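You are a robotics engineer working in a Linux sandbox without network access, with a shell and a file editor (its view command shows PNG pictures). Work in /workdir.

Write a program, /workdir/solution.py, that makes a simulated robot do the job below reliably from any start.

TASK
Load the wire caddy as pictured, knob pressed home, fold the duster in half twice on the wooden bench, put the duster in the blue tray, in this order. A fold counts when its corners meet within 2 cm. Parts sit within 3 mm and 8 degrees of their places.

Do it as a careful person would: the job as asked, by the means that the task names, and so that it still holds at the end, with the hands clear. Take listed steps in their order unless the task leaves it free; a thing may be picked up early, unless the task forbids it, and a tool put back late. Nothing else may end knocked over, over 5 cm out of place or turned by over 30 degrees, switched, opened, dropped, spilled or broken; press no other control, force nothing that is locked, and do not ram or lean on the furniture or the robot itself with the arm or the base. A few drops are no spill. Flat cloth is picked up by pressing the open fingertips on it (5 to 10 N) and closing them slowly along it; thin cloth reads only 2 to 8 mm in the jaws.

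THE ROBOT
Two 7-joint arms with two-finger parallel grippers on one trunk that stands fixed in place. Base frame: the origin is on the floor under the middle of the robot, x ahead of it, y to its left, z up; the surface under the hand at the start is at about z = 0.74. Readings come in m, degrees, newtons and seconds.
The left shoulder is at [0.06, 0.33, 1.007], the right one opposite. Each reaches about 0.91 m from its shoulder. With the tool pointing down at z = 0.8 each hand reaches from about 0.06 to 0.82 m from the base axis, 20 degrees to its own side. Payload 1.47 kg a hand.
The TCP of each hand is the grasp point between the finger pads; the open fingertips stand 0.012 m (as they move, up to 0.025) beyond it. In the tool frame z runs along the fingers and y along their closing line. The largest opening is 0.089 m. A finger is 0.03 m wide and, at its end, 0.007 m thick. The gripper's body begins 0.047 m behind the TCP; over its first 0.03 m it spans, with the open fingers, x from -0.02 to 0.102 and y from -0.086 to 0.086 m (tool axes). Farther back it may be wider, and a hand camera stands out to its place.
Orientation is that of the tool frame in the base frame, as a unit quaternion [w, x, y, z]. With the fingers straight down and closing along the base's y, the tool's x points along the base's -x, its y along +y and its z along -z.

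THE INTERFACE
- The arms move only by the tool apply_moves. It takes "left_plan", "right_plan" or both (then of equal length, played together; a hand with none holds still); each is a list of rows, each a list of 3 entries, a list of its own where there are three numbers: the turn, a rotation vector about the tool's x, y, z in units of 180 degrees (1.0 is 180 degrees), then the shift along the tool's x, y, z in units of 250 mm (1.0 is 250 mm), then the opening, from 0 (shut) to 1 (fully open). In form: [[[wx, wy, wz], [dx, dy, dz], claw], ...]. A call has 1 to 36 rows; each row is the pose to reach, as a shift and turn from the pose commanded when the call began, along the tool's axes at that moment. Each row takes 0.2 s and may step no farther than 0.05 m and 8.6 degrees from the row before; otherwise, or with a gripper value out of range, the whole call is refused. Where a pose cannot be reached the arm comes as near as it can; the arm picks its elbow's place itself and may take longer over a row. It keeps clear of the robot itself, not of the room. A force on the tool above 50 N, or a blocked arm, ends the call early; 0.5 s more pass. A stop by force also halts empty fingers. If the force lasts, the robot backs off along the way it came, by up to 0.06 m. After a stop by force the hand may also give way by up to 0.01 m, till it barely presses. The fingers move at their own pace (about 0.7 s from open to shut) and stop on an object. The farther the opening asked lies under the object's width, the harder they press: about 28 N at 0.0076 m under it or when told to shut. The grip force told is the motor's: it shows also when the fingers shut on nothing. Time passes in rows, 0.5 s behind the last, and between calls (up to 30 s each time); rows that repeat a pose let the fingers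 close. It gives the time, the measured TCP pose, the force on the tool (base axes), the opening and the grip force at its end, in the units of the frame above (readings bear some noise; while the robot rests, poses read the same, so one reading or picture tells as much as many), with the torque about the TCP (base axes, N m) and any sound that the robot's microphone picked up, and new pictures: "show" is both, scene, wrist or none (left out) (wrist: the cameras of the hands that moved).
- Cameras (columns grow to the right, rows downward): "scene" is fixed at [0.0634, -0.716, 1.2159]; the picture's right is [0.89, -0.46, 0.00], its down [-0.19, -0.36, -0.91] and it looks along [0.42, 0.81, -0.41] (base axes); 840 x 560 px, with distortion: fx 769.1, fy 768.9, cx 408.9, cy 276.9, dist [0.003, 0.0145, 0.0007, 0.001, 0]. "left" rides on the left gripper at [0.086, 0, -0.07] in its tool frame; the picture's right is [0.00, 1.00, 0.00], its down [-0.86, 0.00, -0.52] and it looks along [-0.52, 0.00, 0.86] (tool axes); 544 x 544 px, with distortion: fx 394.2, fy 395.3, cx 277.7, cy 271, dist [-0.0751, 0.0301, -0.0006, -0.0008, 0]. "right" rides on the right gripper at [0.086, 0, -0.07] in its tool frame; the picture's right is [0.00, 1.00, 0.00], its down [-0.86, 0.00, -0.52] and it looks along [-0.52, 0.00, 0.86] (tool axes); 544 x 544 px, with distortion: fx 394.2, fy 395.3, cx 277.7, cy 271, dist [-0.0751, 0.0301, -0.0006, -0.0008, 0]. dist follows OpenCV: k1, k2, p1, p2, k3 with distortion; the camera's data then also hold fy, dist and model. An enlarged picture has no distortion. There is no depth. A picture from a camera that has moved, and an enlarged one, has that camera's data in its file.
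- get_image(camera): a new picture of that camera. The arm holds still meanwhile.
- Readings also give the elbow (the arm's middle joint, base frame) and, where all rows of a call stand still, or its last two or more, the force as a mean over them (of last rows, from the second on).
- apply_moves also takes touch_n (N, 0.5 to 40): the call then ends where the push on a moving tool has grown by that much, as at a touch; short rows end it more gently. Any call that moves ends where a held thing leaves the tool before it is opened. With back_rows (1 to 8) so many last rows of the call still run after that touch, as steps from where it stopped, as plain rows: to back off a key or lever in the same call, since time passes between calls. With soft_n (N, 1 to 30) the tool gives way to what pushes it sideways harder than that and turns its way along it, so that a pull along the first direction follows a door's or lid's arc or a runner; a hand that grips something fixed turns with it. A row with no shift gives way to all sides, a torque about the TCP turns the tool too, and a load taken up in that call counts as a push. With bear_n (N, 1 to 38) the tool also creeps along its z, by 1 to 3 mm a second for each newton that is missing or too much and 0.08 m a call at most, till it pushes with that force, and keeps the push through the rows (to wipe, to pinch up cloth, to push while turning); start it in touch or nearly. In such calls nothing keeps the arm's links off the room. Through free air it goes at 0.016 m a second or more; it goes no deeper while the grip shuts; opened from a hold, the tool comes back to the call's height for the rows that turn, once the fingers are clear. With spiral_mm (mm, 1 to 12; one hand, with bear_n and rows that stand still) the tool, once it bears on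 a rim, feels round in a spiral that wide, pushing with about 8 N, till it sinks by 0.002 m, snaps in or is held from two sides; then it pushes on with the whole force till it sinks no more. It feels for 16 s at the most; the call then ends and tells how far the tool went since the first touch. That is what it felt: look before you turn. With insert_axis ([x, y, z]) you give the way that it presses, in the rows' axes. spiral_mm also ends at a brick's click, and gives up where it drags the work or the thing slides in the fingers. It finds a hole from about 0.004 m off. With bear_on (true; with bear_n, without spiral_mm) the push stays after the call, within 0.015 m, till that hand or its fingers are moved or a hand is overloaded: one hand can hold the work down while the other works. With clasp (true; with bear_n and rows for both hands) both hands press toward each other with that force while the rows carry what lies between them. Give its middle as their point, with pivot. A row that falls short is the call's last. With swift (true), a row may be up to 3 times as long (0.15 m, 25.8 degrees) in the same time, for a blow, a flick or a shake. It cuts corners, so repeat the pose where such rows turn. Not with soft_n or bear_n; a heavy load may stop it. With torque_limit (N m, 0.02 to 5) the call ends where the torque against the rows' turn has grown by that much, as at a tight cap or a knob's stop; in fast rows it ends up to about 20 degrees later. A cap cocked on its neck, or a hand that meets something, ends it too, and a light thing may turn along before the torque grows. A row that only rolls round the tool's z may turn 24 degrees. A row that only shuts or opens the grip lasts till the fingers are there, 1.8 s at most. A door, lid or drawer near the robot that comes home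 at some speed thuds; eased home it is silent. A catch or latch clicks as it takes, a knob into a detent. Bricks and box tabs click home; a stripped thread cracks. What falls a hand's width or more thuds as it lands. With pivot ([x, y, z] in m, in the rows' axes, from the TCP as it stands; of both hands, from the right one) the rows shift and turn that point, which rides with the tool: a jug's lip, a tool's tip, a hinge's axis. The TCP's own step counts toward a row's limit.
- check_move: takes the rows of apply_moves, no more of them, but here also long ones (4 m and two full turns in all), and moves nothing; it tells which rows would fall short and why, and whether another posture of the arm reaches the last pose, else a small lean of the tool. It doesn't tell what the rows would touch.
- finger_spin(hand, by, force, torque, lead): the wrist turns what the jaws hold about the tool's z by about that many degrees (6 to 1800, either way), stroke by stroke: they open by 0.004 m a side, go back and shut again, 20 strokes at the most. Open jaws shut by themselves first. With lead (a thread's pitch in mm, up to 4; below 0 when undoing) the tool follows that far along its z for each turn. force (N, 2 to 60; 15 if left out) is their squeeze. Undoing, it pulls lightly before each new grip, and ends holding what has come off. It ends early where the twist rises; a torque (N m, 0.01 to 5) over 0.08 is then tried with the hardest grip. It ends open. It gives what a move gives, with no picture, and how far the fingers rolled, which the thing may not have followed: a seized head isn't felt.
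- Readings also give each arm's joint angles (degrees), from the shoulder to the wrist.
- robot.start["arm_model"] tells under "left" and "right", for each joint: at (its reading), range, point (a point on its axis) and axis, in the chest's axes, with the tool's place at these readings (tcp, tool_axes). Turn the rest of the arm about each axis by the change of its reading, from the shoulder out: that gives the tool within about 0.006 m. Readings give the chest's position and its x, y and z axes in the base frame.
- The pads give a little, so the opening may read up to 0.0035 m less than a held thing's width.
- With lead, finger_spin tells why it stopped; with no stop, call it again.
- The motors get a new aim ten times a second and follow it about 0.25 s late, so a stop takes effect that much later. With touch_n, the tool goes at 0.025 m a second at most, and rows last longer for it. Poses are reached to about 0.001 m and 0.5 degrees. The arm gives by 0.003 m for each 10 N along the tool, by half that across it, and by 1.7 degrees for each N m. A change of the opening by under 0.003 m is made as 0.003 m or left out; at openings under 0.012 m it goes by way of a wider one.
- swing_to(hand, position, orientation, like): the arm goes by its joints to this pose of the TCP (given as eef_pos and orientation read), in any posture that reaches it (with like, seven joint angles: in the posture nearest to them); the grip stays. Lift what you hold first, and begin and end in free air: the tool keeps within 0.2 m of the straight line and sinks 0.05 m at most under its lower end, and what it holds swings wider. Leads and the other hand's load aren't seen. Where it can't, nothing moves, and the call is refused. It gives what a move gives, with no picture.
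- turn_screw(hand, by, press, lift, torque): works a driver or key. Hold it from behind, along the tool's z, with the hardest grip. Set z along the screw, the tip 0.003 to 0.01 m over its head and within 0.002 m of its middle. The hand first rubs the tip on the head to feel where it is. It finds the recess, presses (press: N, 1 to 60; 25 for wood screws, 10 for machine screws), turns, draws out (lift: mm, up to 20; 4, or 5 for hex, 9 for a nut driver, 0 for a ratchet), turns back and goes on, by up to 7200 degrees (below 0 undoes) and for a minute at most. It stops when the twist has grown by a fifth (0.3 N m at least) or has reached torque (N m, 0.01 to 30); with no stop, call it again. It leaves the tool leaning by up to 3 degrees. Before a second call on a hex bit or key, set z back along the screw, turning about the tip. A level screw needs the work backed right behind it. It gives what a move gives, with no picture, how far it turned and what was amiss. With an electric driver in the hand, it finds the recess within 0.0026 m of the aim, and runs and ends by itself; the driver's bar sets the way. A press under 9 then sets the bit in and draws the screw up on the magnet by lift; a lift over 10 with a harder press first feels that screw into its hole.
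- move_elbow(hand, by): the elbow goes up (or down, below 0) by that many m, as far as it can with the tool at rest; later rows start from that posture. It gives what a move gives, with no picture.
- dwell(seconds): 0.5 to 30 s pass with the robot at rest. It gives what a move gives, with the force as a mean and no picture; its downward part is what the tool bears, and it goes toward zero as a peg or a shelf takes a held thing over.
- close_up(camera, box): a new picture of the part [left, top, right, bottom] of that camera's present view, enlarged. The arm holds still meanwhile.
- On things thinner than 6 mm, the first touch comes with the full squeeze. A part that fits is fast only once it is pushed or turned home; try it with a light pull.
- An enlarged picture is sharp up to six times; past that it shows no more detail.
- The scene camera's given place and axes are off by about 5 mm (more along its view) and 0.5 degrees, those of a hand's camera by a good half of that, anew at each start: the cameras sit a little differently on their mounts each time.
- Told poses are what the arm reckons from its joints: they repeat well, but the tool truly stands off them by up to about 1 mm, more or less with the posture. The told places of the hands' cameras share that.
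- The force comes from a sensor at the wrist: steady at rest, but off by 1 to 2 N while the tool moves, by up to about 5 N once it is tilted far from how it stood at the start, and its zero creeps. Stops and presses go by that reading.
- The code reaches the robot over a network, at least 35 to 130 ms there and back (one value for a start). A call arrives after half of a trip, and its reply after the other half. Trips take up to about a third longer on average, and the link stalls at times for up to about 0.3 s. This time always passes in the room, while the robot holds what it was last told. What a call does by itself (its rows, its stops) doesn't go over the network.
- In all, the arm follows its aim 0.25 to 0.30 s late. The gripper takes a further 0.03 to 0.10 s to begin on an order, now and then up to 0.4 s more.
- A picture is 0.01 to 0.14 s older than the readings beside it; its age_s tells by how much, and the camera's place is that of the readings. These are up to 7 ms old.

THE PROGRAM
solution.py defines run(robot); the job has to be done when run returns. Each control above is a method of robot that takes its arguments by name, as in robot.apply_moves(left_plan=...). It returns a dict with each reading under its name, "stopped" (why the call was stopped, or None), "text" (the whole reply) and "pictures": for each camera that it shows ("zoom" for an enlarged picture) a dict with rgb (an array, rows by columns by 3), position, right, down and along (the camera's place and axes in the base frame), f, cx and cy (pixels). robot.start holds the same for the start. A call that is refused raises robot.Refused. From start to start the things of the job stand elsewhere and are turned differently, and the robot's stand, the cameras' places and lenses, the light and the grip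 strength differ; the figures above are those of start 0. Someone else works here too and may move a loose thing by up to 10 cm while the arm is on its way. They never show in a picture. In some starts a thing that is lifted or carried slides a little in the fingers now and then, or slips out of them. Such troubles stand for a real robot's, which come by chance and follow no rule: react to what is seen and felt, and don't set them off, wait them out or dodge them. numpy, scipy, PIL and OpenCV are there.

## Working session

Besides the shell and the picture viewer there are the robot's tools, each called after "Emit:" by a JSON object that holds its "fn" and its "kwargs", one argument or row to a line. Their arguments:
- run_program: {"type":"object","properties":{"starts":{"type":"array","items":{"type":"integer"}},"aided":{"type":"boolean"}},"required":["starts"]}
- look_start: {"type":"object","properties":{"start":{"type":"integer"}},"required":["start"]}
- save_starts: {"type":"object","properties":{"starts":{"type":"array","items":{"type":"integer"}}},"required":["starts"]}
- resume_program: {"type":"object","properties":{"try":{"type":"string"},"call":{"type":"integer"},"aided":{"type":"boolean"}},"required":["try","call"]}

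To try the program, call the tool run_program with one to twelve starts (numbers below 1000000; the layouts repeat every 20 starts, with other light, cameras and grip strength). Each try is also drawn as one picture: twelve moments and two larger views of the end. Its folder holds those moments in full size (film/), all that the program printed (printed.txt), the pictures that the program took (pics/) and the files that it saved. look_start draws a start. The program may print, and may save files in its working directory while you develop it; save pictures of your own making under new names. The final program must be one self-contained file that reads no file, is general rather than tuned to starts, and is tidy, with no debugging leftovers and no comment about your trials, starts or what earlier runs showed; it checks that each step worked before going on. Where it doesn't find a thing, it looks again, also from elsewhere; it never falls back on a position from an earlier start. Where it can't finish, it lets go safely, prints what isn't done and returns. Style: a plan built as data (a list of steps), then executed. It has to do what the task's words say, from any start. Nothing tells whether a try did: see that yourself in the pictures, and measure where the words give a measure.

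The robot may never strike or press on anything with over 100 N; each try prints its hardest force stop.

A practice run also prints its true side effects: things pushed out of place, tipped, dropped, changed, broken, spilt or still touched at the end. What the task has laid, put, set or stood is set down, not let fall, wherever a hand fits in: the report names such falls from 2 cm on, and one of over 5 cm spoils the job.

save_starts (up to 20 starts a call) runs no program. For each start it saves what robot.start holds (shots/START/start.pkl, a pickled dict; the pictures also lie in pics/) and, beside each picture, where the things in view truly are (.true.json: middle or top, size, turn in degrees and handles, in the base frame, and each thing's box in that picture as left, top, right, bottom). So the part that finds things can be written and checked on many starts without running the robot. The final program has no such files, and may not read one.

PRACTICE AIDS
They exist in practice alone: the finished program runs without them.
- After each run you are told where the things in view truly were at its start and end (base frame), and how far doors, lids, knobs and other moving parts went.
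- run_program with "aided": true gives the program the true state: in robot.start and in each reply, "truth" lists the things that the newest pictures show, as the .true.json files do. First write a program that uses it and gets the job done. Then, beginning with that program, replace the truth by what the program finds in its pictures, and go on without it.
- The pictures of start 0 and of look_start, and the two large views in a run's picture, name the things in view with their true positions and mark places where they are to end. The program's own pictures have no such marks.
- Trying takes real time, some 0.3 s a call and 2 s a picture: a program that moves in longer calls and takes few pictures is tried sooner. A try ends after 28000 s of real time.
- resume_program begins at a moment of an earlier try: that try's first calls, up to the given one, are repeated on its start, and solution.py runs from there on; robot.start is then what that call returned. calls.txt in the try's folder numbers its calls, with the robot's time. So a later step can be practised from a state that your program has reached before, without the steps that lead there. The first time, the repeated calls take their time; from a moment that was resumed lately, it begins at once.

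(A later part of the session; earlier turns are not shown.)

Emit:
{"fn": "run_program", "kwargs": {
  "starts": [400,401,402,403,404,405,406,407,408,409,410,411]
}}

```text
start 400: the program ran to its end; ended at 474 s after 231 calls; force stops 0; side effects: none; picture: runs/047_start400/film.png
truly, at the start (base frame, m): wire reel middle [0.408, 0.529, 0.763], turned -90.0 degrees; wire reel middle [0.424, 0.344, 0.763], turned -171.0 degrees; wire reel middle [0.281, 0.517, 0.76], turned -162.0 degrees; wire reel middle [0.398, 0.469, 0.763], turned -6.0 degrees; wire reel middle [0.321, 0.338, 0.763], turned 103.0 degrees; wire reel middle [0.328, 0.445, 0.763], turned -90.0 degrees; top bar middle [0.469, 0.467, 0.758], turned -90.0 degrees; knob middle [0.355, 0.397, 0.759], turned -98.0 degrees; duster middle [0.46, 0.151, 0.758], its own corners [[0.4, 0.165, 0.743], [0.442, 0.083, 0.743], [0.553, 0.069, 0.743], [0.481, 0.3, 0.746]], 44% lying open; wooden bench top [0.645, 0.165, 0.74], turned -90.0 degrees; blue tray top [0.39, -0.197, 0.744], turned -88.0 degrees; wire caddy leaflet middle [0.725, 0.152, 0.873], turned -89.0 degrees; blue tray middle [0.39, -0.197, 0.752], turned -88.0 degrees; wire caddy board middle [0.44, 0.445, 0.748], turned -90.0 degrees; wire caddy middle [0.545, 0.445, 0.793], turned -90.0 degrees; red plug middle [0.519, 0.626, 0.746], turned -1.0 degrees
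truly, at the end (base frame, m): wire reel middle [0.545, 0.512, 0.775], turned -89.0 degrees; wire reel middle [0.545, 0.446, 0.775], turned 129.0 degrees; wire reel middle [0.546, 0.38, 0.775], turned -104.0 degrees; wire reel middle [0.545, 0.511, 0.799], turned -7.0 degrees; wire reel middle [0.545, 0.446, 0.799], turned 104.0 degrees; wire reel middle [0.546, 0.38, 0.799], turned -90.0 degrees; top bar middle [0.545, 0.446, 0.818], turned -90.0 degrees; knob middle [0.545, 0.446, 0.834], turned -98.0 degrees; duster middle [0.385, -0.193, 0.756], its own corners [[0.323, -0.248, 0.767], [0.321, -0.253, 0.747], [0.32, -0.258, 0.752], [0.324, -0.26, 0.763]], 26% lying open; wooden bench top [0.645, 0.165, 0.74], turned -90.0 degrees; blue tray top [0.39, -0.197, 0.744], turned -88.0 degrees; wire caddy board middle [0.44, 0.445, 0.748], turned -90.0 degrees; wire caddy middle [0.545, 0.446, 0.793], turned -90.0 degrees; red plug middle [0.561, 0.626, 0.746], turned -179.0 degrees; blue tray middle [0.39, -0.197, 0.752], turned -88.0 degrees; black plug middle [0.594, 0.626, 0.746], turned -1.0 degrees
The caddy is loaded, and the duster lies folded in the tray.

start 401: the program ran to its end; ended at 477 s after 244 calls; force stops 0; side effects: none; picture: runs/047_start401/film.png
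truly, at the start (base frame, m): wire reel middle [0.408, 0.429, 0.763], turned -90.0 degrees; wire reel middle [0.449, 0.491, 0.759], turned -2.0 degrees; wire reel middle [0.279, 0.463, 0.759], turned -16.0 degrees; wire reel middle [0.408, 0.345, 0.763], turned -90.0 degrees; wire reel middle [0.373, 0.247, 0.763], turned 178.0 degrees; wire reel middle [0.299, 0.364, 0.763], turned 95.0 degrees; top bar middle [0.469, 0.367, 0.758], turned -90.0 degrees; knob middle [0.365, 0.489, 0.75], turned 2.0 degrees; duster middle [0.46, 0.051, 0.758], its own corners [[0.4, 0.065, 0.743], [0.442, -0.017, 0.743], [0.553, -0.031, 0.743], [0.481, 0.2, 0.746]], 44% lying open; wooden bench top [0.645, 0.065, 0.74], turned -90.0 degrees; blue tray top [0.398, -0.299, 0.744], turned -88.0 degrees; wire caddy leaflet middle [0.707, 0.031, 0.873], turned -90.0 degrees; blue tray middle [0.398, -0.299, 0.752], turned -88.0 degrees
truly, at the end (base frame, m): wire reel middle [0.546, 0.412, 0.775], turned -90.0 degrees; wire reel middle [0.546, 0.347, 0.775], turned -1.0 degrees; wire reel middle [0.546, 0.281, 0.775], turned -137.0 degrees; wire reel middle [0.546, 0.411, 0.799], turned -90.0 degrees; wire reel middle [0.546, 0.345, 0.799], turned 178.0 degrees; wire reel middle [0.546, 0.281, 0.799], turned 95.0 degrees; top bar middle [0.546, 0.345, 0.818], turned -90.0 degrees; knob middle [0.546, 0.346, 0.834], turned -151.0 degrees; duster middle [0.396, -0.296, 0.756], its own corners [[0.336, -0.353, 0.765], [0.337, -0.363, 0.747], [0.335, -0.364, 0.753], [0.336, -0.365, 0.76]], 27% lying open; wooden bench top [0.645, 0.065, 0.74], turned -90.0 degrees; blue tray top [0.398, -0.299, 0.744], turned -88.0 degrees; wire caddy board middle [0.44, 0.345, 0.748], turned -90.0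 degrees; blue tray middle [0.398, -0.299, 0.752], turned -88.0 degrees; wire caddy middle [0.546, 0.346, 0.793], turned -90.0 degrees; red plug middle [0.561, 0.526, 0.746], turned -179.0 degrees; black plug middle [0.594, 0.526, 0.746], turned -1.0 degrees
The caddy is loaded, and the duster lies folded in the tray.

start 402: the program ran to its end; ended at 376 s after 203 calls; force stops 0; side effects: none; picture: runs/047_start402/film.png
truly, at the start (base frame, m): wire reel middle [0.493, 0.552, 0.763], turned 86.0 degrees; wire reel middle [0.492, 0.314, 0.763], turned -177.0 degrees; wire reel middle [0.428, 0.529, 0.763], turned -90.0 degrees; wire reel middle [0.508, 0.445, 0.763], turned -90.0 degrees; wire reel middle [0.383, 0.305, 0.76], turned 54.0 degrees; wire reel middle [0.433, 0.409, 0.763], turned 26.0 degrees; top bar middle [0.569, 0.467, 0.758], turned -90.0 degrees; knob middle [0.564, 0.361, 0.759], turned -54.0 degrees; duster middle [0.56, 0.151, 0.758], its own corners [[0.5, 0.165, 0.743], [0.542, 0.083, 0.743], [0.653, 0.069, 0.743], [0.581, 0.3, 0.746]], 44% lying open; wooden bench top [0.745, 0.165, 0.74], turned -90.0 degrees; blue tray top [0.508, -0.216, 0.744], turned -90.0 degrees; wire caddy board middle [0.54, 0.445, 0.748], turned -90.0 degrees; wire caddy middle [0.645, 0.445, 0.793], turned -90.0 degrees; blue tray middle [0.508, -0.216, 0.752], turned -90.0 degrees; red plug middle [0.619, 0.626, 0.746], turned -1.0 degrees; red plug middle [0.661, 0.626, 0.746], turned -179.0 degrees
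truly, at the end (base frame, m): wire reel middle [0.646, 0.379, 0.775], turned -90.0 degrees; wire reel middle [0.646, 0.379, 0.799], turned 25.0 degrees; duster middle [0.509, -0.214, 0.756], its own corners [[0.446, -0.27, 0.765], [0.45, -0.279, 0.748], [0.447, -0.278, 0.753], [0.446, -0.282, 0.761]], 27% lying open; wooden bench top [0.745, 0.165, 0.74], turned -90.0 degrees; blue tray top [0.508, -0.216, 0.744], turned -90.0 degrees; wire caddy board middle [0.54, 0.445, 0.748], turned -90.0 degrees; wire caddy middle [0.646, 0.445, 0.793], turned -90.0 degrees; blue tray middle [0.508, -0.216, 0.752], turned -90.0 degrees
The caddy is loaded, and the duster lies folded in the tray.

start 403: the program ran to its end; ended at 525 s after 280 calls; force stops 0; side effects: none; picture: runs/047_start403/film.png
truly, at the start (base frame, m): wire reel middle [0.463, 0.492, 0.763], turned 175.0 degrees; wire reel middle [0.508, 0.311, 0.763], turned -90.0 degrees; wire reel middle [0.379, 0.515, 0.759], turned 121.0 degrees; wire reel middle [0.508, 0.395, 0.763], turned -90.0 degrees; wire reel middle [0.432, 0.283, 0.763], turned -178.0 degrees; wire reel middle [0.381, 0.372, 0.76], turned 90.0 degrees; top bar middle [0.569, 0.417, 0.758], turned -90.0 degrees; knob middle [0.381, 0.433, 0.75], turned -89.0 degrees; duster middle [0.56, 0.101, 0.758], its own corners [[0.5, 0.115, 0.743], [0.542, 0.033, 0.743], [0.653, 0.019, 0.743], [0.581, 0.25, 0.746]], 44% lying open; wooden bench top [0.745, 0.115, 0.74], turned -90.0 degrees; blue tray top [0.481, -0.267, 0.744], turned -93.0 degrees; wire caddy board middle [0.54, 0.395, 0.748], turned -90.0 degrees; wire caddy middle [0.645, 0.395, 0.793], turned -90.0 degrees; red plug middle [0.619,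 0.576, 0.746], turned -1.0 degrees; red plug middle [0.661, 0.576, 0.746], turned -179.0 degrees; black plug middle [0.694, 0.576, 0.746], turned -1.0 degrees
truly, at the end (base frame, m): wire reel middle [0.645, 0.462, 0.775], turned 176.0 degrees; wire reel middle [0.646, 0.395, 0.775], turned -90.0 degrees; wire reel middle [0.646, 0.329, 0.775], turned -162.0 degrees; wire reel middle [0.645, 0.461, 0.799], turned -90.0 degrees; wire reel middle [0.646, 0.395, 0.799], turned -178.0 degrees; wire reel middle [0.646, 0.329, 0.799], turned 173.0 degrees; top bar middle [0.646, 0.395, 0.818], turned -90.0 degrees; knob middle [0.646, 0.396, 0.834], turned -150.0 degrees; duster middle [0.484, -0.263, 0.756], its own corners [[0.417, -0.311, 0.766], [0.415, -0.317, 0.747], [0.413, -0.321, 0.752], [0.415, -0.325, 0.762]], 26% lying open; wooden bench top [0.745, 0.115, 0.74], turned -90.0 degrees; blue tray top [0.481, -0.267, 0.744], turned -93.0 degrees; wire caddy board middle [0.54, 0.395, 0.748], turned -90.0 degrees; blue tray middle [0.481, -0.267, 0.752], turned -93.0 degrees; red plug middle [0.619, 0.576, 0.746], turned -1.0 degrees; wire caddy middle [0.646, 0.396, 0.793], turned -90.0 degrees; red plug middle [0.661, 0.576, 0.746], turned -179.0 degrees
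The caddy is loaded, and the duster lies folded in the tray.

start 404: the program ran to its end; ended at 406 s after 208 calls; force stops 0; side effects: none; picture: runs/047_start404/film.png
truly, at the start (base frame, m): wire reel middle [0.436, 0.418, 0.763], turned -5.0 degrees; wire reel middle [0.477, 0.221, 0.763], turned -101.0 degrees; wire reel middle [0.347, 0.419, 0.763], turned 162.0 degrees; wire reel middle [0.458, 0.345, 0.763], turned -90.0 degrees; wire reel middle [0.354, 0.275, 0.763], turned 32.0 degrees; wire reel middle [0.378, 0.345, 0.763], turned -90.0 degrees; top bar middle [0.528, 0.438, 0.758], turned 96.0 degrees; knob middle [0.37, 0.19, 0.75], turned -174.0 degrees; duster middle [0.51, 0.051, 0.758], its own corners [[0.45, 0.065, 0.743], [0.492, -0.017, 0.743], [0.603, -0.031, 0.743], [0.531, 0.2, 0.746]], 44% lying open; wooden bench top [0.695, 0.065, 0.74], turned -90.0 degrees; wire caddy board middle [0.49, 0.345, 0.748], turned -90.0 degrees; wire caddy middle [0.595, 0.345, 0.793], turned -90.0 degrees; red plug middle [0.569, 0.526, 0.746], turned -1.0 degrees; red plug middle [0.611, 0.526, 0.746], turned -179.0 degrees; black plug middle [0.644, 0.526, 0.746], turned -1.0 degrees; red lead middle [0.59, 0.608, 0.743]
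truly, at the end (base frame, m): wire reel middle [0.596, 0.411, 0.775], turned -5.0 degrees; wire reel middle [0.596, 0.346, 0.775], turned -101.0 degrees; wire reel middle [0.596, 0.28, 0.775], turned 162.0 degrees; wire reel middle [0.595, 0.412, 0.799], turned -91.0 degrees; wire reel middle [0.596, 0.345, 0.799], turned 32.0 degrees; wire reel middle [0.596, 0.281, 0.799], turned -90.0 degrees; top bar middle [0.596, 0.345, 0.818], turned 90.0 degrees; knob middle [0.596, 0.346, 0.834], turned -61.0 degrees; duster middle [0.434, -0.297, 0.756], its own corners [[0.372, -0.352, 0.765], [0.374, -0.361, 0.748], [0.371, -0.364, 0.753], [0.372, -0.365, 0.763]], 27% lying open; wooden bench top [0.695, 0.065, 0.74], turned -90.0 degrees; blue tray top [0.435, -0.298, 0.744], turned -89.0 degrees; blue tray middle [0.435, -0.298, 0.752], turned -89.0 degrees; wire caddy board middle [0.49, 0.345, 0.748], turned -90.0 degrees; red plug middle [0.569, 0.526, 0.746], turned -1.0 degrees; wire caddy middle [0.596, 0.346, 0.793], turned -90.0 degrees; red plug middle [0.611, 0.526, 0.746], turned -179.0 degrees
The caddy is loaded, and the duster lies folded in the tray.

start 405: the program ran to its end; ended at 384 s after 203 calls; force stops 0; side effects: none; picture: runs/047_start405/film.png
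truly, at the start (base frame, m): wire reel middle [0.489, 0.395, 0.763], turned -171.0 degrees; wire reel middle [0.508, 0.211, 0.763], turned -90.0 degrees; wire reel middle [0.404, 0.44, 0.76], turned -73.0 degrees; wire reel middle [0.498, 0.294, 0.763], turned 123.0 degrees; wire reel middle [0.415, 0.181, 0.763], turned -24.0 degrees; wire reel middle [0.409, 0.292, 0.763], turned -76.0 degrees; top bar middle [0.569, 0.317, 0.758], turned -90.0 degrees; knob middle [0.534, 0.151, 0.748], turned -110.0 degrees; duster middle [0.56, 0.001, 0.758], its own corners [[0.5, 0.015, 0.743], [0.542, -0.067, 0.743], [0.654, -0.081, 0.743], [0.581, 0.15, 0.746]], 44% lying open; wooden bench top [0.745, 0.015, 0.74], turned -90.0 degrees; blue tray top [0.494, -0.341, 0.744], turned -97.0 degrees; wire caddy board middle [0.54, 0.295, 0.748], turned -90.0 degrees; blue tray middle [0.494, -0.341, 0.752], turned -97.0 degrees; wire caddy middle [0.645, 0.295, 0.793], turned -90.0 degrees; wire caddy leaflet middle [0.821, 0.002, 0.873], turned -91.0 degrees; red plug middle [0.619, 0.476, 0.746], turned -1.0 degrees
truly, at the end (base frame, m): wire reel middle [0.645, 0.362, 0.775], turned -171.0 degrees; wire reel middle [0.645, 0.296, 0.775], turned -90.0 degrees; wire reel middle [0.646, 0.229, 0.775], turned -74.0 degrees; wire reel middle [0.646, 0.362, 0.799], turned 122.0 degrees; wire reel middle [0.645, 0.296, 0.799], turned -24.0 degrees; wire reel middle [0.646, 0.23, 0.799], turned -76.0 degrees; top bar middle [0.645, 0.296, 0.818], turned -90.0 degrees; knob middle [0.646, 0.296, 0.834], turned -109.0 degrees; duster middle [0.5, -0.334, 0.756], its own corners [[0.424, -0.38, 0.765], [0.436, -0.384, 0.747], [0.43, -0.391, 0.752], [0.431, -0.395, 0.759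]], 27% lying open; wooden bench top [0.745, 0.015, 0.74], turned -90.0 degrees; blue tray top [0.494, -0.341, 0.744], turned -97.0 degrees; blue tray middle [0.494, -0.341, 0.752], turned -97.0 degrees; wire caddy board middle [0.54, 0.295, 0.748], turned -90.0 degrees; red plug middle [0.619, 0.476, 0.746], turned -1.0 degrees; red lead middle [0.64, 0.558, 0.743]; red plug middle [0.661, 0.476, 0.746], turned -179.0 degrees
The caddy is loaded, and the duster lies folded in the tray.

start 406: the program ran to its end; ended at 420 s after 211 calls; force stops 0; side effects: none; picture: runs/047_start406/film.png
truly, at the start (base frame, m): wire reel middle [0.408, 0.529, 0.763], turned -90.0 degrees; wire reel middle [0.432, 0.345, 0.763], turned -145.0 degrees; wire reel middle [0.343, 0.588, 0.76], turned -42.0 degrees; wire reel middle [0.408, 0.445, 0.763], turned -90.0 degrees; wire reel middle [0.299, 0.357, 0.763], turned 57.0 degrees; wire reel middle [0.317, 0.469, 0.763], turned -100.0 degrees; top bar middle [0.469, 0.467, 0.758], turned -90.0 degrees; knob middle [0.522, 0.316, 0.759], turned 46.0 degrees; duster middle [0.46, 0.151, 0.758], its own corners [[0.4, 0.165, 0.743], [0.442, 0.083, 0.743], [0.553, 0.069, 0.743], [0.481, 0.3, 0.746]], 44% lying open; wooden bench top [0.645, 0.165, 0.74], turned -90.0 degrees; blue tray top [0.383, -0.193, 0.744], turned -92.0 degrees; wire caddy board middle [0.44, 0.445, 0.748], turned -90.0 degrees; wire caddy middle [0.545, 0.445, 0.793], turned -90.0 degrees; red plug middle [0.519, 0.626, 0.746], turned -1.0 degrees; red plug middle [0.561, 0.626, 0.746], turned -179.0 degrees; black plug middle [0.594, 0.626, 0.746], turned -1.0 degrees
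truly, at the end (base frame, m): wire reel middle [0.546, 0.512, 0.775], turned -90.0 degrees; wire reel middle [0.546, 0.445, 0.775], turned -146.0 degrees; wire reel middle [0.546, 0.38, 0.775], turned -46.0 degrees; wire reel middle [0.546, 0.511, 0.799], turned -90.0 degrees; wire reel middle [0.546, 0.446, 0.799], turned 57.0 degrees; wire reel middle [0.546, 0.38, 0.799], turned -101.0 degrees; top bar middle [0.546, 0.446, 0.818], turned -90.0 degrees; knob middle [0.546, 0.446, 0.834], turned -164.0 degrees; duster middle [0.382, -0.189, 0.756], its own corners [[0.311, -0.235, 0.768], [0.314, -0.244, 0.747], [0.312, -0.245, 0.752], [0.311, -0.248, 0.762]], 26% lying open; wooden bench top [0.645, 0.165, 0.74], turned -90.0 degrees; blue tray top [0.383, -0.193, 0.744], turned -92.0 degrees; wire caddy board middle [0.44, 0.445, 0.748], turned -90.0 degrees; wire caddy middle [0.546, 0.446, 0.793], turned -90.0 degrees; red plug middle [0.519, 0.626, 0.746], turned -1.0 degrees; red plug middle [0.561, 0.626, 0.746], turned -179.0 degrees; blue tray middle [0.383, -0.193, 0.752], turned -92.0 degrees
The caddy is loaded, and the duster lies folded in the tray.

start 407: the program ran to its end; ended at 459 s after 226 calls; force stops 0; side effects: none; picture: runs/047_start407/film.png
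truly, at the start (base frame, m): wire reel middle [0.558, 0.529, 0.763], turned -90.0 degrees; wire reel middle [0.647, 0.298, 0.759], turned 176.0 degrees; wire reel middle [0.429, 0.582, 0.759], turned -40.0 degrees; wire reel middle [0.558, 0.445, 0.763], turned -90.0 degrees; wire reel middle [0.468, 0.299, 0.759], turned 143.0 degrees; wire reel middle [0.449, 0.454, 0.763], turned 35.0 degrees; top bar middle [0.619, 0.467, 0.758], turned -90.0 degrees; knob middle [0.529, 0.287, 0.75], turned 170.0 degrees; duster middle [0.61, 0.15, 0.758], its own corners [[0.55, 0.165, 0.743], [0.592, 0.083, 0.743], [0.704, 0.068, 0.743], [0.627, 0.282, 0.762]], 44% lying open; wooden bench top [0.795, 0.165, 0.74], turned -90.0 degrees; blue tray top [0.544, -0.212, 0.744], turned -94.0 degrees; blue tray middle [0.544, -0.212, 0.752], turned -94.0 degrees; wire caddy board middle [0.59, 0.445, 0.748], turned -90.0 degrees; red plug middle [0.669, 0.626, 0.746], turned -1.0 degrees; wire caddy middle [0.695, 0.445, 0.793], turned -90.0 degrees; wire caddy leaflet middle [0.859, 0.175, 0.873], turned -92.0 degrees
truly, at the end (base frame, m): wire reel middle [0.696, 0.512, 0.775], turned -90.0 degrees; wire reel middle [0.695, 0.445, 0.775], turned -169.0 degrees; wire reel middle [0.696, 0.38, 0.775], turned -98.0 degrees; wire reel middle [0.695, 0.512, 0.799], turned -90.0 degrees; wire reel middle [0.696, 0.446, 0.799], turned 140.0 degrees; wire reel middle [0.695, 0.38, 0.799], turned 35.0 degrees; top bar middle [0.696, 0.446, 0.818], turned -90.0 degrees; knob middle [0.695, 0.446, 0.834], turned 29.0 degrees; duster middle [0.543, -0.208, 0.756], its own corners [[0.474, -0.253, 0.768], [0.473, -0.262, 0.747], [0.471, -0.263, 0.753], [0.473, -0.266, 0.763]],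 26% lying open; wooden bench top [0.795, 0.165, 0.74], turned -90.0 degrees; blue tray top [0.544, -0.212, 0.744], turned -94.0 degrees; wire caddy board middle [0.59, 0.445, 0.748], turned -90.0 degrees; blue tray middle [0.544, -0.212, 0.752], turned -94.0 degrees
The caddy is loaded, and the duster lies folded in the tray.

start 408: the program ran to its end; ended at 426 s after 229 calls; force stops 0; side effects: none; picture: runs/047_start408/film.png
truly, at the start (base frame, m): wire reel middle [0.434, 0.523, 0.763], turned 167.0 degrees; wire reel middle [0.458, 0.361, 0.763], turned -90.0 degrees; wire reel middle [0.361, 0.521, 0.763], turned -57.0 degrees; wire reel middle [0.417, 0.437, 0.763], turned 59.0 degrees; wire reel middle [0.351, 0.323, 0.763], turned -3.0 degrees; wire reel middle [0.346, 0.447, 0.763], turned 24.0 degrees; top bar middle [0.519, 0.467, 0.758], turned -90.0 degrees; knob middle [0.499, 0.3, 0.75], turned 0.0 degrees; duster middle [0.51, 0.151, 0.758], its own corners [[0.45, 0.165, 0.743], [0.492, 0.083, 0.743], [0.603, 0.069, 0.743], [0.531, 0.3, 0.746]], 44% lying open; wooden bench top [0.695, 0.165, 0.74], turned -90.0 degrees; blue tray top [0.442, -0.215, 0.744], turned -101.0 degrees; blue tray middle [0.442, -0.215, 0.752], turned -101.0 degrees; wire caddy board middle [0.49, 0.445, 0.748], turned -90.0 degrees; wire caddy leaflet middle [0.756, 0.179, 0.873], turned -89.0 degrees; wire caddy middle [0.595, 0.445, 0.793], turned -90.0 degrees; red plug middle [0.569, 0.626, 0.746], turned -1.0 degrees
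truly, at the end (base frame, m): wire reel middle [0.596, 0.511, 0.775], turned 166.0 degrees; wire reel middle [0.596, 0.446, 0.775], turned -90.0 degrees; wire reel middle [0.596, 0.38, 0.775], turned -57.0 degrees; wire reel middle [0.596, 0.512, 0.799], turned 59.0 degrees; wire reel middle [0.596, 0.445, 0.799], turned -3.0 degrees; wire reel middle [0.596, 0.38, 0.799], turned 23.0 degrees; top bar middle [0.596, 0.446, 0.818], turned -90.0 degrees; knob middle [0.596, 0.446, 0.834], turned 58.0 degrees; duster middle [0.444, -0.214, 0.756], its own corners [[0.373, -0.254, 0.768], [0.368, -0.258, 0.747], [0.366, -0.263, 0.752], [0.368, -0.266, 0.763]], 27% lying open; wooden bench top [0.695, 0.165, 0.74], turned -90.0 degrees; blue tray top [0.442, -0.215, 0.744], turned -101.0 degrees; wire caddy board middle [0.49, 0.445, 0.748], turned -90.0 degrees; wire caddy middle [0.596, 0.446, 0.793], turned -90.0 degrees; blue tray middle [0.442, -0.215, 0.752], turned -101.0 degrees; red plug middle [0.569, 0.626, 0.746], turned -1.0 degrees; red plug middle [0.611, 0.626, 0.746], turned -179.0 degrees
The caddy is loaded, and the duster lies folded in the tray.

start 409: the program ran to its end; ended at 393 s after 210 calls; force stops 0; side effects: none; picture: runs/047_start409/film.png
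truly, at the start (base frame, m): wire reel middle [0.437, 0.402, 0.763], turned -177.0 degrees; wire reel middle [0.458, 0.211, 0.763], turned -90.0 degrees; wire reel middle [0.366, 0.177, 0.763], turned 5.0 degrees; wire reel middle [0.458, 0.295, 0.763], turned -90.0 degrees; wire reel middle [0.523, 0.179, 0.763], turned 102.0 degrees; wire reel middle [0.33, 0.297, 0.76], turned 25.0 degrees; top bar middle [0.519, 0.317, 0.758], turned -90.0 degrees; knob middle [0.505, 0.422, 0.759], turned 176.0 degrees; duster middle [0.51, 0.001, 0.758], its own corners [[0.45, 0.015, 0.743], [0.492, -0.067, 0.743], [0.603, -0.081, 0.743], [0.531, 0.15, 0.746]], 44% lying open; wooden bench top [0.695, 0.015, 0.74], turned -90.0 degrees; blue tray top [0.436, -0.348, 0.744], turned -90.0 degrees; wire caddy board middle [0.49, 0.295, 0.748], turned -90.0 degrees; wire caddy middle [0.595, 0.295, 0.793], turned -90.0 degrees; red plug middle [0.569, 0.476, 0.746], turned -1.0 degrees; red plug middle [0.611, 0.476, 0.746], turned -179.0 degrees; black plug middle [0.644, 0.476, 0.746], turned -1.0 degrees
truly, at the end (base frame, m): wire reel middle [0.596, 0.362, 0.775], turned -177.0 degrees; wire reel middle [0.595, 0.295, 0.775], turned -90.0 degrees; wire reel middle [0.595, 0.229, 0.775], turned 5.0 degrees; wire reel middle [0.596, 0.361, 0.799], turned -90.0 degrees; wire reel middle [0.596, 0.296, 0.799], turned 87.0 degrees; wire reel middle [0.595, 0.23, 0.799], turned 105.0 degrees; top bar middle [0.596, 0.296, 0.818], turned -90.0 degrees; knob middle [0.596, 0.296, 0.834], turned 175.0 degrees; duster middle [0.436, -0.343, 0.756], its own corners [[0.371, -0.397, 0.767], [0.372, -0.404, 0.747], [0.371, -0.407, 0.752], [0.376, -0.41, 0.761]], 25% lying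 open; wooden bench top [0.695, 0.015, 0.74], turned -90.0 degrees; blue tray top [0.436, -0.348, 0.744], turned -90.0 degrees; blue tray middle [0.436, -0.348, 0.752], turned -90.0 degrees; wire caddy board middle [0.49, 0.295, 0.748], turned -90.0 degrees; red plug middle [0.569, 0.476, 0.746], turned -1.0 degrees; red lead middle [0.59, 0.558, 0.743]; red plug middle [0.611, 0.476, 0.746], turned -179.0 degrees
The caddy is loaded, and the duster lies folded in the tray.

start 410: the program ran to its end; ended at 428 s after 228 calls; force stops 0; side effects: none; picture: runs/047_start410/film.png
truly, at the start (base frame, m): wire reel middle [0.359, 0.479, 0.763], turned 134.0 degrees; wire reel middle [0.41, 0.25, 0.76], turned -88.0 degrees; wire reel middle [0.279, 0.477, 0.759], turned 161.0 degrees; wire reel middle [0.408, 0.395, 0.763], turned -90.0 degrees; wire reel middle [0.341, 0.263, 0.763], turned -77.0 degrees; wire reel middle [0.293, 0.404, 0.763], turned -11.0 degrees; top bar middle [0.469, 0.417, 0.758], turned -90.0 degrees; knob middle [0.407, 0.343, 0.759], turned -69.0 degrees; duster middle [0.457, 0.132, 0.758], its own corners [[0.397, 0.146, 0.743], [0.443, 0.068, 0.743], [0.548, 0.046, 0.746], [0.481, 0.271, 0.769]], 46% lying open; wooden bench top [0.645, 0.115, 0.74], turned -90.0 degrees; blue tray top [0.382, -0.254, 0.744], turned -88.0 degrees; wire caddy board middle [0.44, 0.395, 0.748], turned -90.0 degrees; red plug middle [0.519, 0.576, 0.746], turned -1.0 degrees; wire caddy middle [0.545, 0.395, 0.793], turned -90.0 degrees; red plug middle [0.561, 0.576, 0.746], turned -179.0 degrees; red lead middle [0.54, 0.658, 0.743]
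truly, at the end (base frame, m): wire reel middle [0.546, 0.462, 0.775], turned 134.0 degrees; wire reel middle [0.546, 0.396, 0.775], turned -118.0 degrees; wire reel middle [0.546, 0.33, 0.775], turned 84.0 degrees; wire reel middle [0.546, 0.461, 0.799], turned -90.0 degrees; wire reel middle [0.546, 0.395, 0.799], turned -78.0 degrees; wire reel middle [0.546, 0.33, 0.799], turned -12.0 degrees; top bar middle [0.546, 0.395, 0.818], turned -90.0 degrees; knob middle [0.546, 0.396, 0.834], turned -69.0 degrees; duster middle [0.384, -0.251, 0.756], its own corners [[0.321, -0.305, 0.766], [0.32, -0.313, 0.747], [0.319, -0.316, 0.752], [0.321, -0.318, 0.761]], 26% lying open; wooden bench top [0.645, 0.115, 0.74], turned -90.0 degrees; blue tray top [0.382, -0.254, 0.744], turned -88.0 degrees; wire caddy board middle [0.44, 0.395, 0.748], turned -90.0 degrees; wire caddy middle [0.546, 0.396, 0.793], turned -90.0 degrees; red plug middle [0.519, 0.576, 0.746], turned -1.0 degrees; blue tray middle [0.382, -0.254, 0.752], turned -88.0 degrees; red plug middle [0.561, 0.576, 0.746], turned -179.0 degrees
The caddy is loaded, and the duster lies folded in the tray.

start 411: the program ran to its end; ended at 400 s after 214 calls; force stops 0; side effects: none; picture: runs/047_start411/film.png
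truly, at the start (base frame, m): wire reel middle [0.508, 0.379, 0.763], turned -90.0 degrees; wire reel middle [0.508, 0.211, 0.763], turned -90.0 degrees; wire reel middle [0.428, 0.379, 0.763], turned -90.0 degrees; wire reel middle [0.508, 0.295, 0.763], turned -90.0 degrees; wire reel middle [0.415, 0.199, 0.763], turned -2.0 degrees; wire reel middle [0.382, 0.307, 0.76], turned -170.0 degrees; top bar middle [0.578, 0.361, 0.758], turned 99.0 degrees; knob middle [0.452, 0.265, 0.759], turned -135.0 degrees; duster middle [0.56, 0.001, 0.758], its own corners [[0.5, 0.015, 0.743], [0.542, -0.067, 0.743], [0.653, -0.081, 0.743], [0.581, 0.15, 0.746]], 44% lying open; wooden bench top [0.745, 0.015, 0.74], turned -90.0 degrees; blue tray top [0.484, -0.348, 0.744], turned -94.0 degrees; wire caddy leaflet middle [0.81, 0.015, 0.873], turned -90.0 degrees; wire caddy board middle [0.54, 0.295, 0.748], turned -90.0 degrees; blue tray middle [0.484, -0.348, 0.752], turned -94.0 degrees; wire caddy middle [0.645, 0.295, 0.793], turned -90.0 degrees; red plug middle [0.619, 0.476, 0.746], turned -1.0 degrees
truly, at the end (base frame, m): wire reel middle [0.645, 0.362, 0.775], turned -90.0 degrees; wire reel middle [0.646, 0.295, 0.775], turned -90.0 degrees; wire reel middle [0.646, 0.23, 0.775], turned -89.0 degrees; wire reel middle [0.646, 0.361, 0.799], turned -90.0 degrees; wire reel middle [0.646, 0.295, 0.799], turned -1.0 degrees; wire reel middle [0.646, 0.23, 0.799], turned -89.0 degrees; top bar middle [0.646, 0.296, 0.818], turned 90.0 degrees; knob middle [0.646, 0.296, 0.834], turned -134.0 degrees; duster middle [0.483, -0.345, 0.756], its own corners [[0.415, -0.393, 0.765], [0.415, -0.396, 0.747], [0.411, -0.402, 0.752], [0.411, -0.404, 0.76]],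 26% lying open; wooden bench top [0.745, 0.015, 0.74], turned -90.0 degrees; blue tray top [0.484, -0.348, 0.744], turned -94.0 degrees; blue tray middle [0.484, -0.348, 0.752], turned -94.0 degrees; wire caddy board middle [0.54, 0.295, 0.748], turned -90.0 degrees; red plug middle [0.619, 0.476, 0.746], turned -1.0 degrees; red lead middle [0.64, 0.558, 0.743]; red plug middle [0.661, 0.476, 0.746], turned -179.0 degrees
The caddy is loaded, and the duster lies folded in the tray.
```

```bash
cd /workdir; ls runs | grep '^047'; ls runs/047_start402; wc -l solution.py; cmp solution.py runs/047_start402/solution.py && echo same; for d in runs/047_start*; do echo $d $(wc -l < $d/calls.txt); cat $d/printed.txt | head -5; done
```

```text
047_start400
047_start401
047_start402
047_start403
047_start404
047_start405
047_start406
047_start407
047_start408
047_start409
047_start410
047_start411
calls.txt
film
film.png
pics
printed.txt
solution.py
1897 solution.py
same
runs/047_start400 231
The caddy is loaded, and the duster lies folded in the tray.
runs/047_start401 244
The caddy is loaded, and the duster lies folded in the tray.
runs/047_start402 203
The caddy is loaded, and the duster lies folded in the tray.
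runs/047_start403 280
The caddy is loaded, and the duster lies folded in the tray.
runs/047_start404 208
The caddy is loaded, and the duster lies folded in the tray.
runs/047_start405 203
The caddy is loaded, and the duster lies folded in the tray.
runs/047_start406 211
The caddy is loaded, and the duster lies folded in the tray.
runs/047_start407 226
The caddy is loaded, and the duster lies folded in the tray.
runs/047_start408 229
The caddy is loaded, and the duster lies folded in the tray.
runs/047_start409 210
The caddy is loaded, and the duster lies folded in the tray.
runs/047_start410 228
The caddy is loaded, and the duster lies folded in the tray.
runs/047_start411 214
The caddy is loaded, and the duster lies folded in the tray.
```

View /workdir/runs/047_start402/film.png

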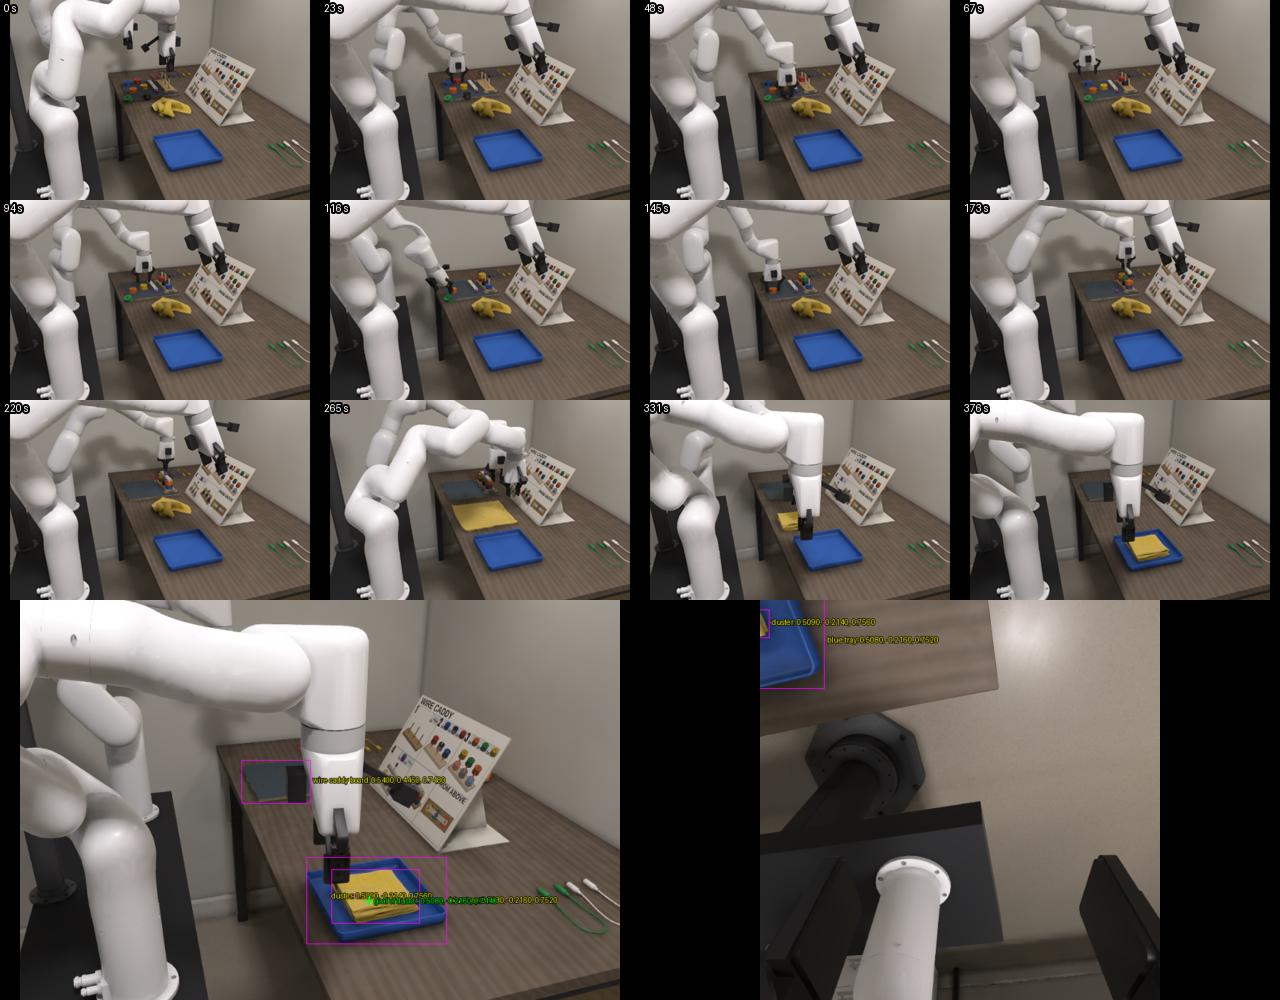

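```bash
cd /workdir; ls runs/047_start402/pics | grep png | tr '\n' ' '; echo; ls runs/047_start402/film; sed -n 1,12p runs/047_start402/calls.txt | cut -c1-220
```

```text
000_left.png 000_right.png 000_scene.png 002_right.png 005_left.png 007_left.png 009_left.png 012_left.png 014_left.png 022_left.png 029_left.png 032_left.png 039_left.png 047_left.png 050_left.png 057_left.png 065_left.png 067_left.png 075_left.png 082_left.png 085_left.png 092_left.png 100_left.png 102_left.png 109_left.png 116_left.png 119_left.png 126_left.png 133_left.png 135_left.png 137_left.png 144_left.png 151_left.png 157_left.png 160_right.png 164_left.png 166_right.png 167_left.png 179_left.png 180_left.png 182_left.png 183_right.png 189_left.png 190_right.png 199_left.png 202_left.png 209_left.png 215_left.png 216_left.png 219_right.png 221_right.png 230_right.png 239_right.png 
00_0s.png
01_23s.png
02_48s.png
03_67s.png
04_94s.png
05_116s.png
06_145s.png
07_173s.png
08_220s.png
09_265s.png
10_331s.png
11_376s.png
1 3.7 s swing_to
2 3.7 s get_image
3 6.1 s swing_to
4 6.1 s get_image
5 7.3 s apply_moves
6 7.4 s get_image
7 9.5 s apply_moves
8 9.6 s get_image
9 15.0 s apply_moves
10 15.1 s get_image
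11 17.8 s apply_moves
12 17.9 s get_image
```

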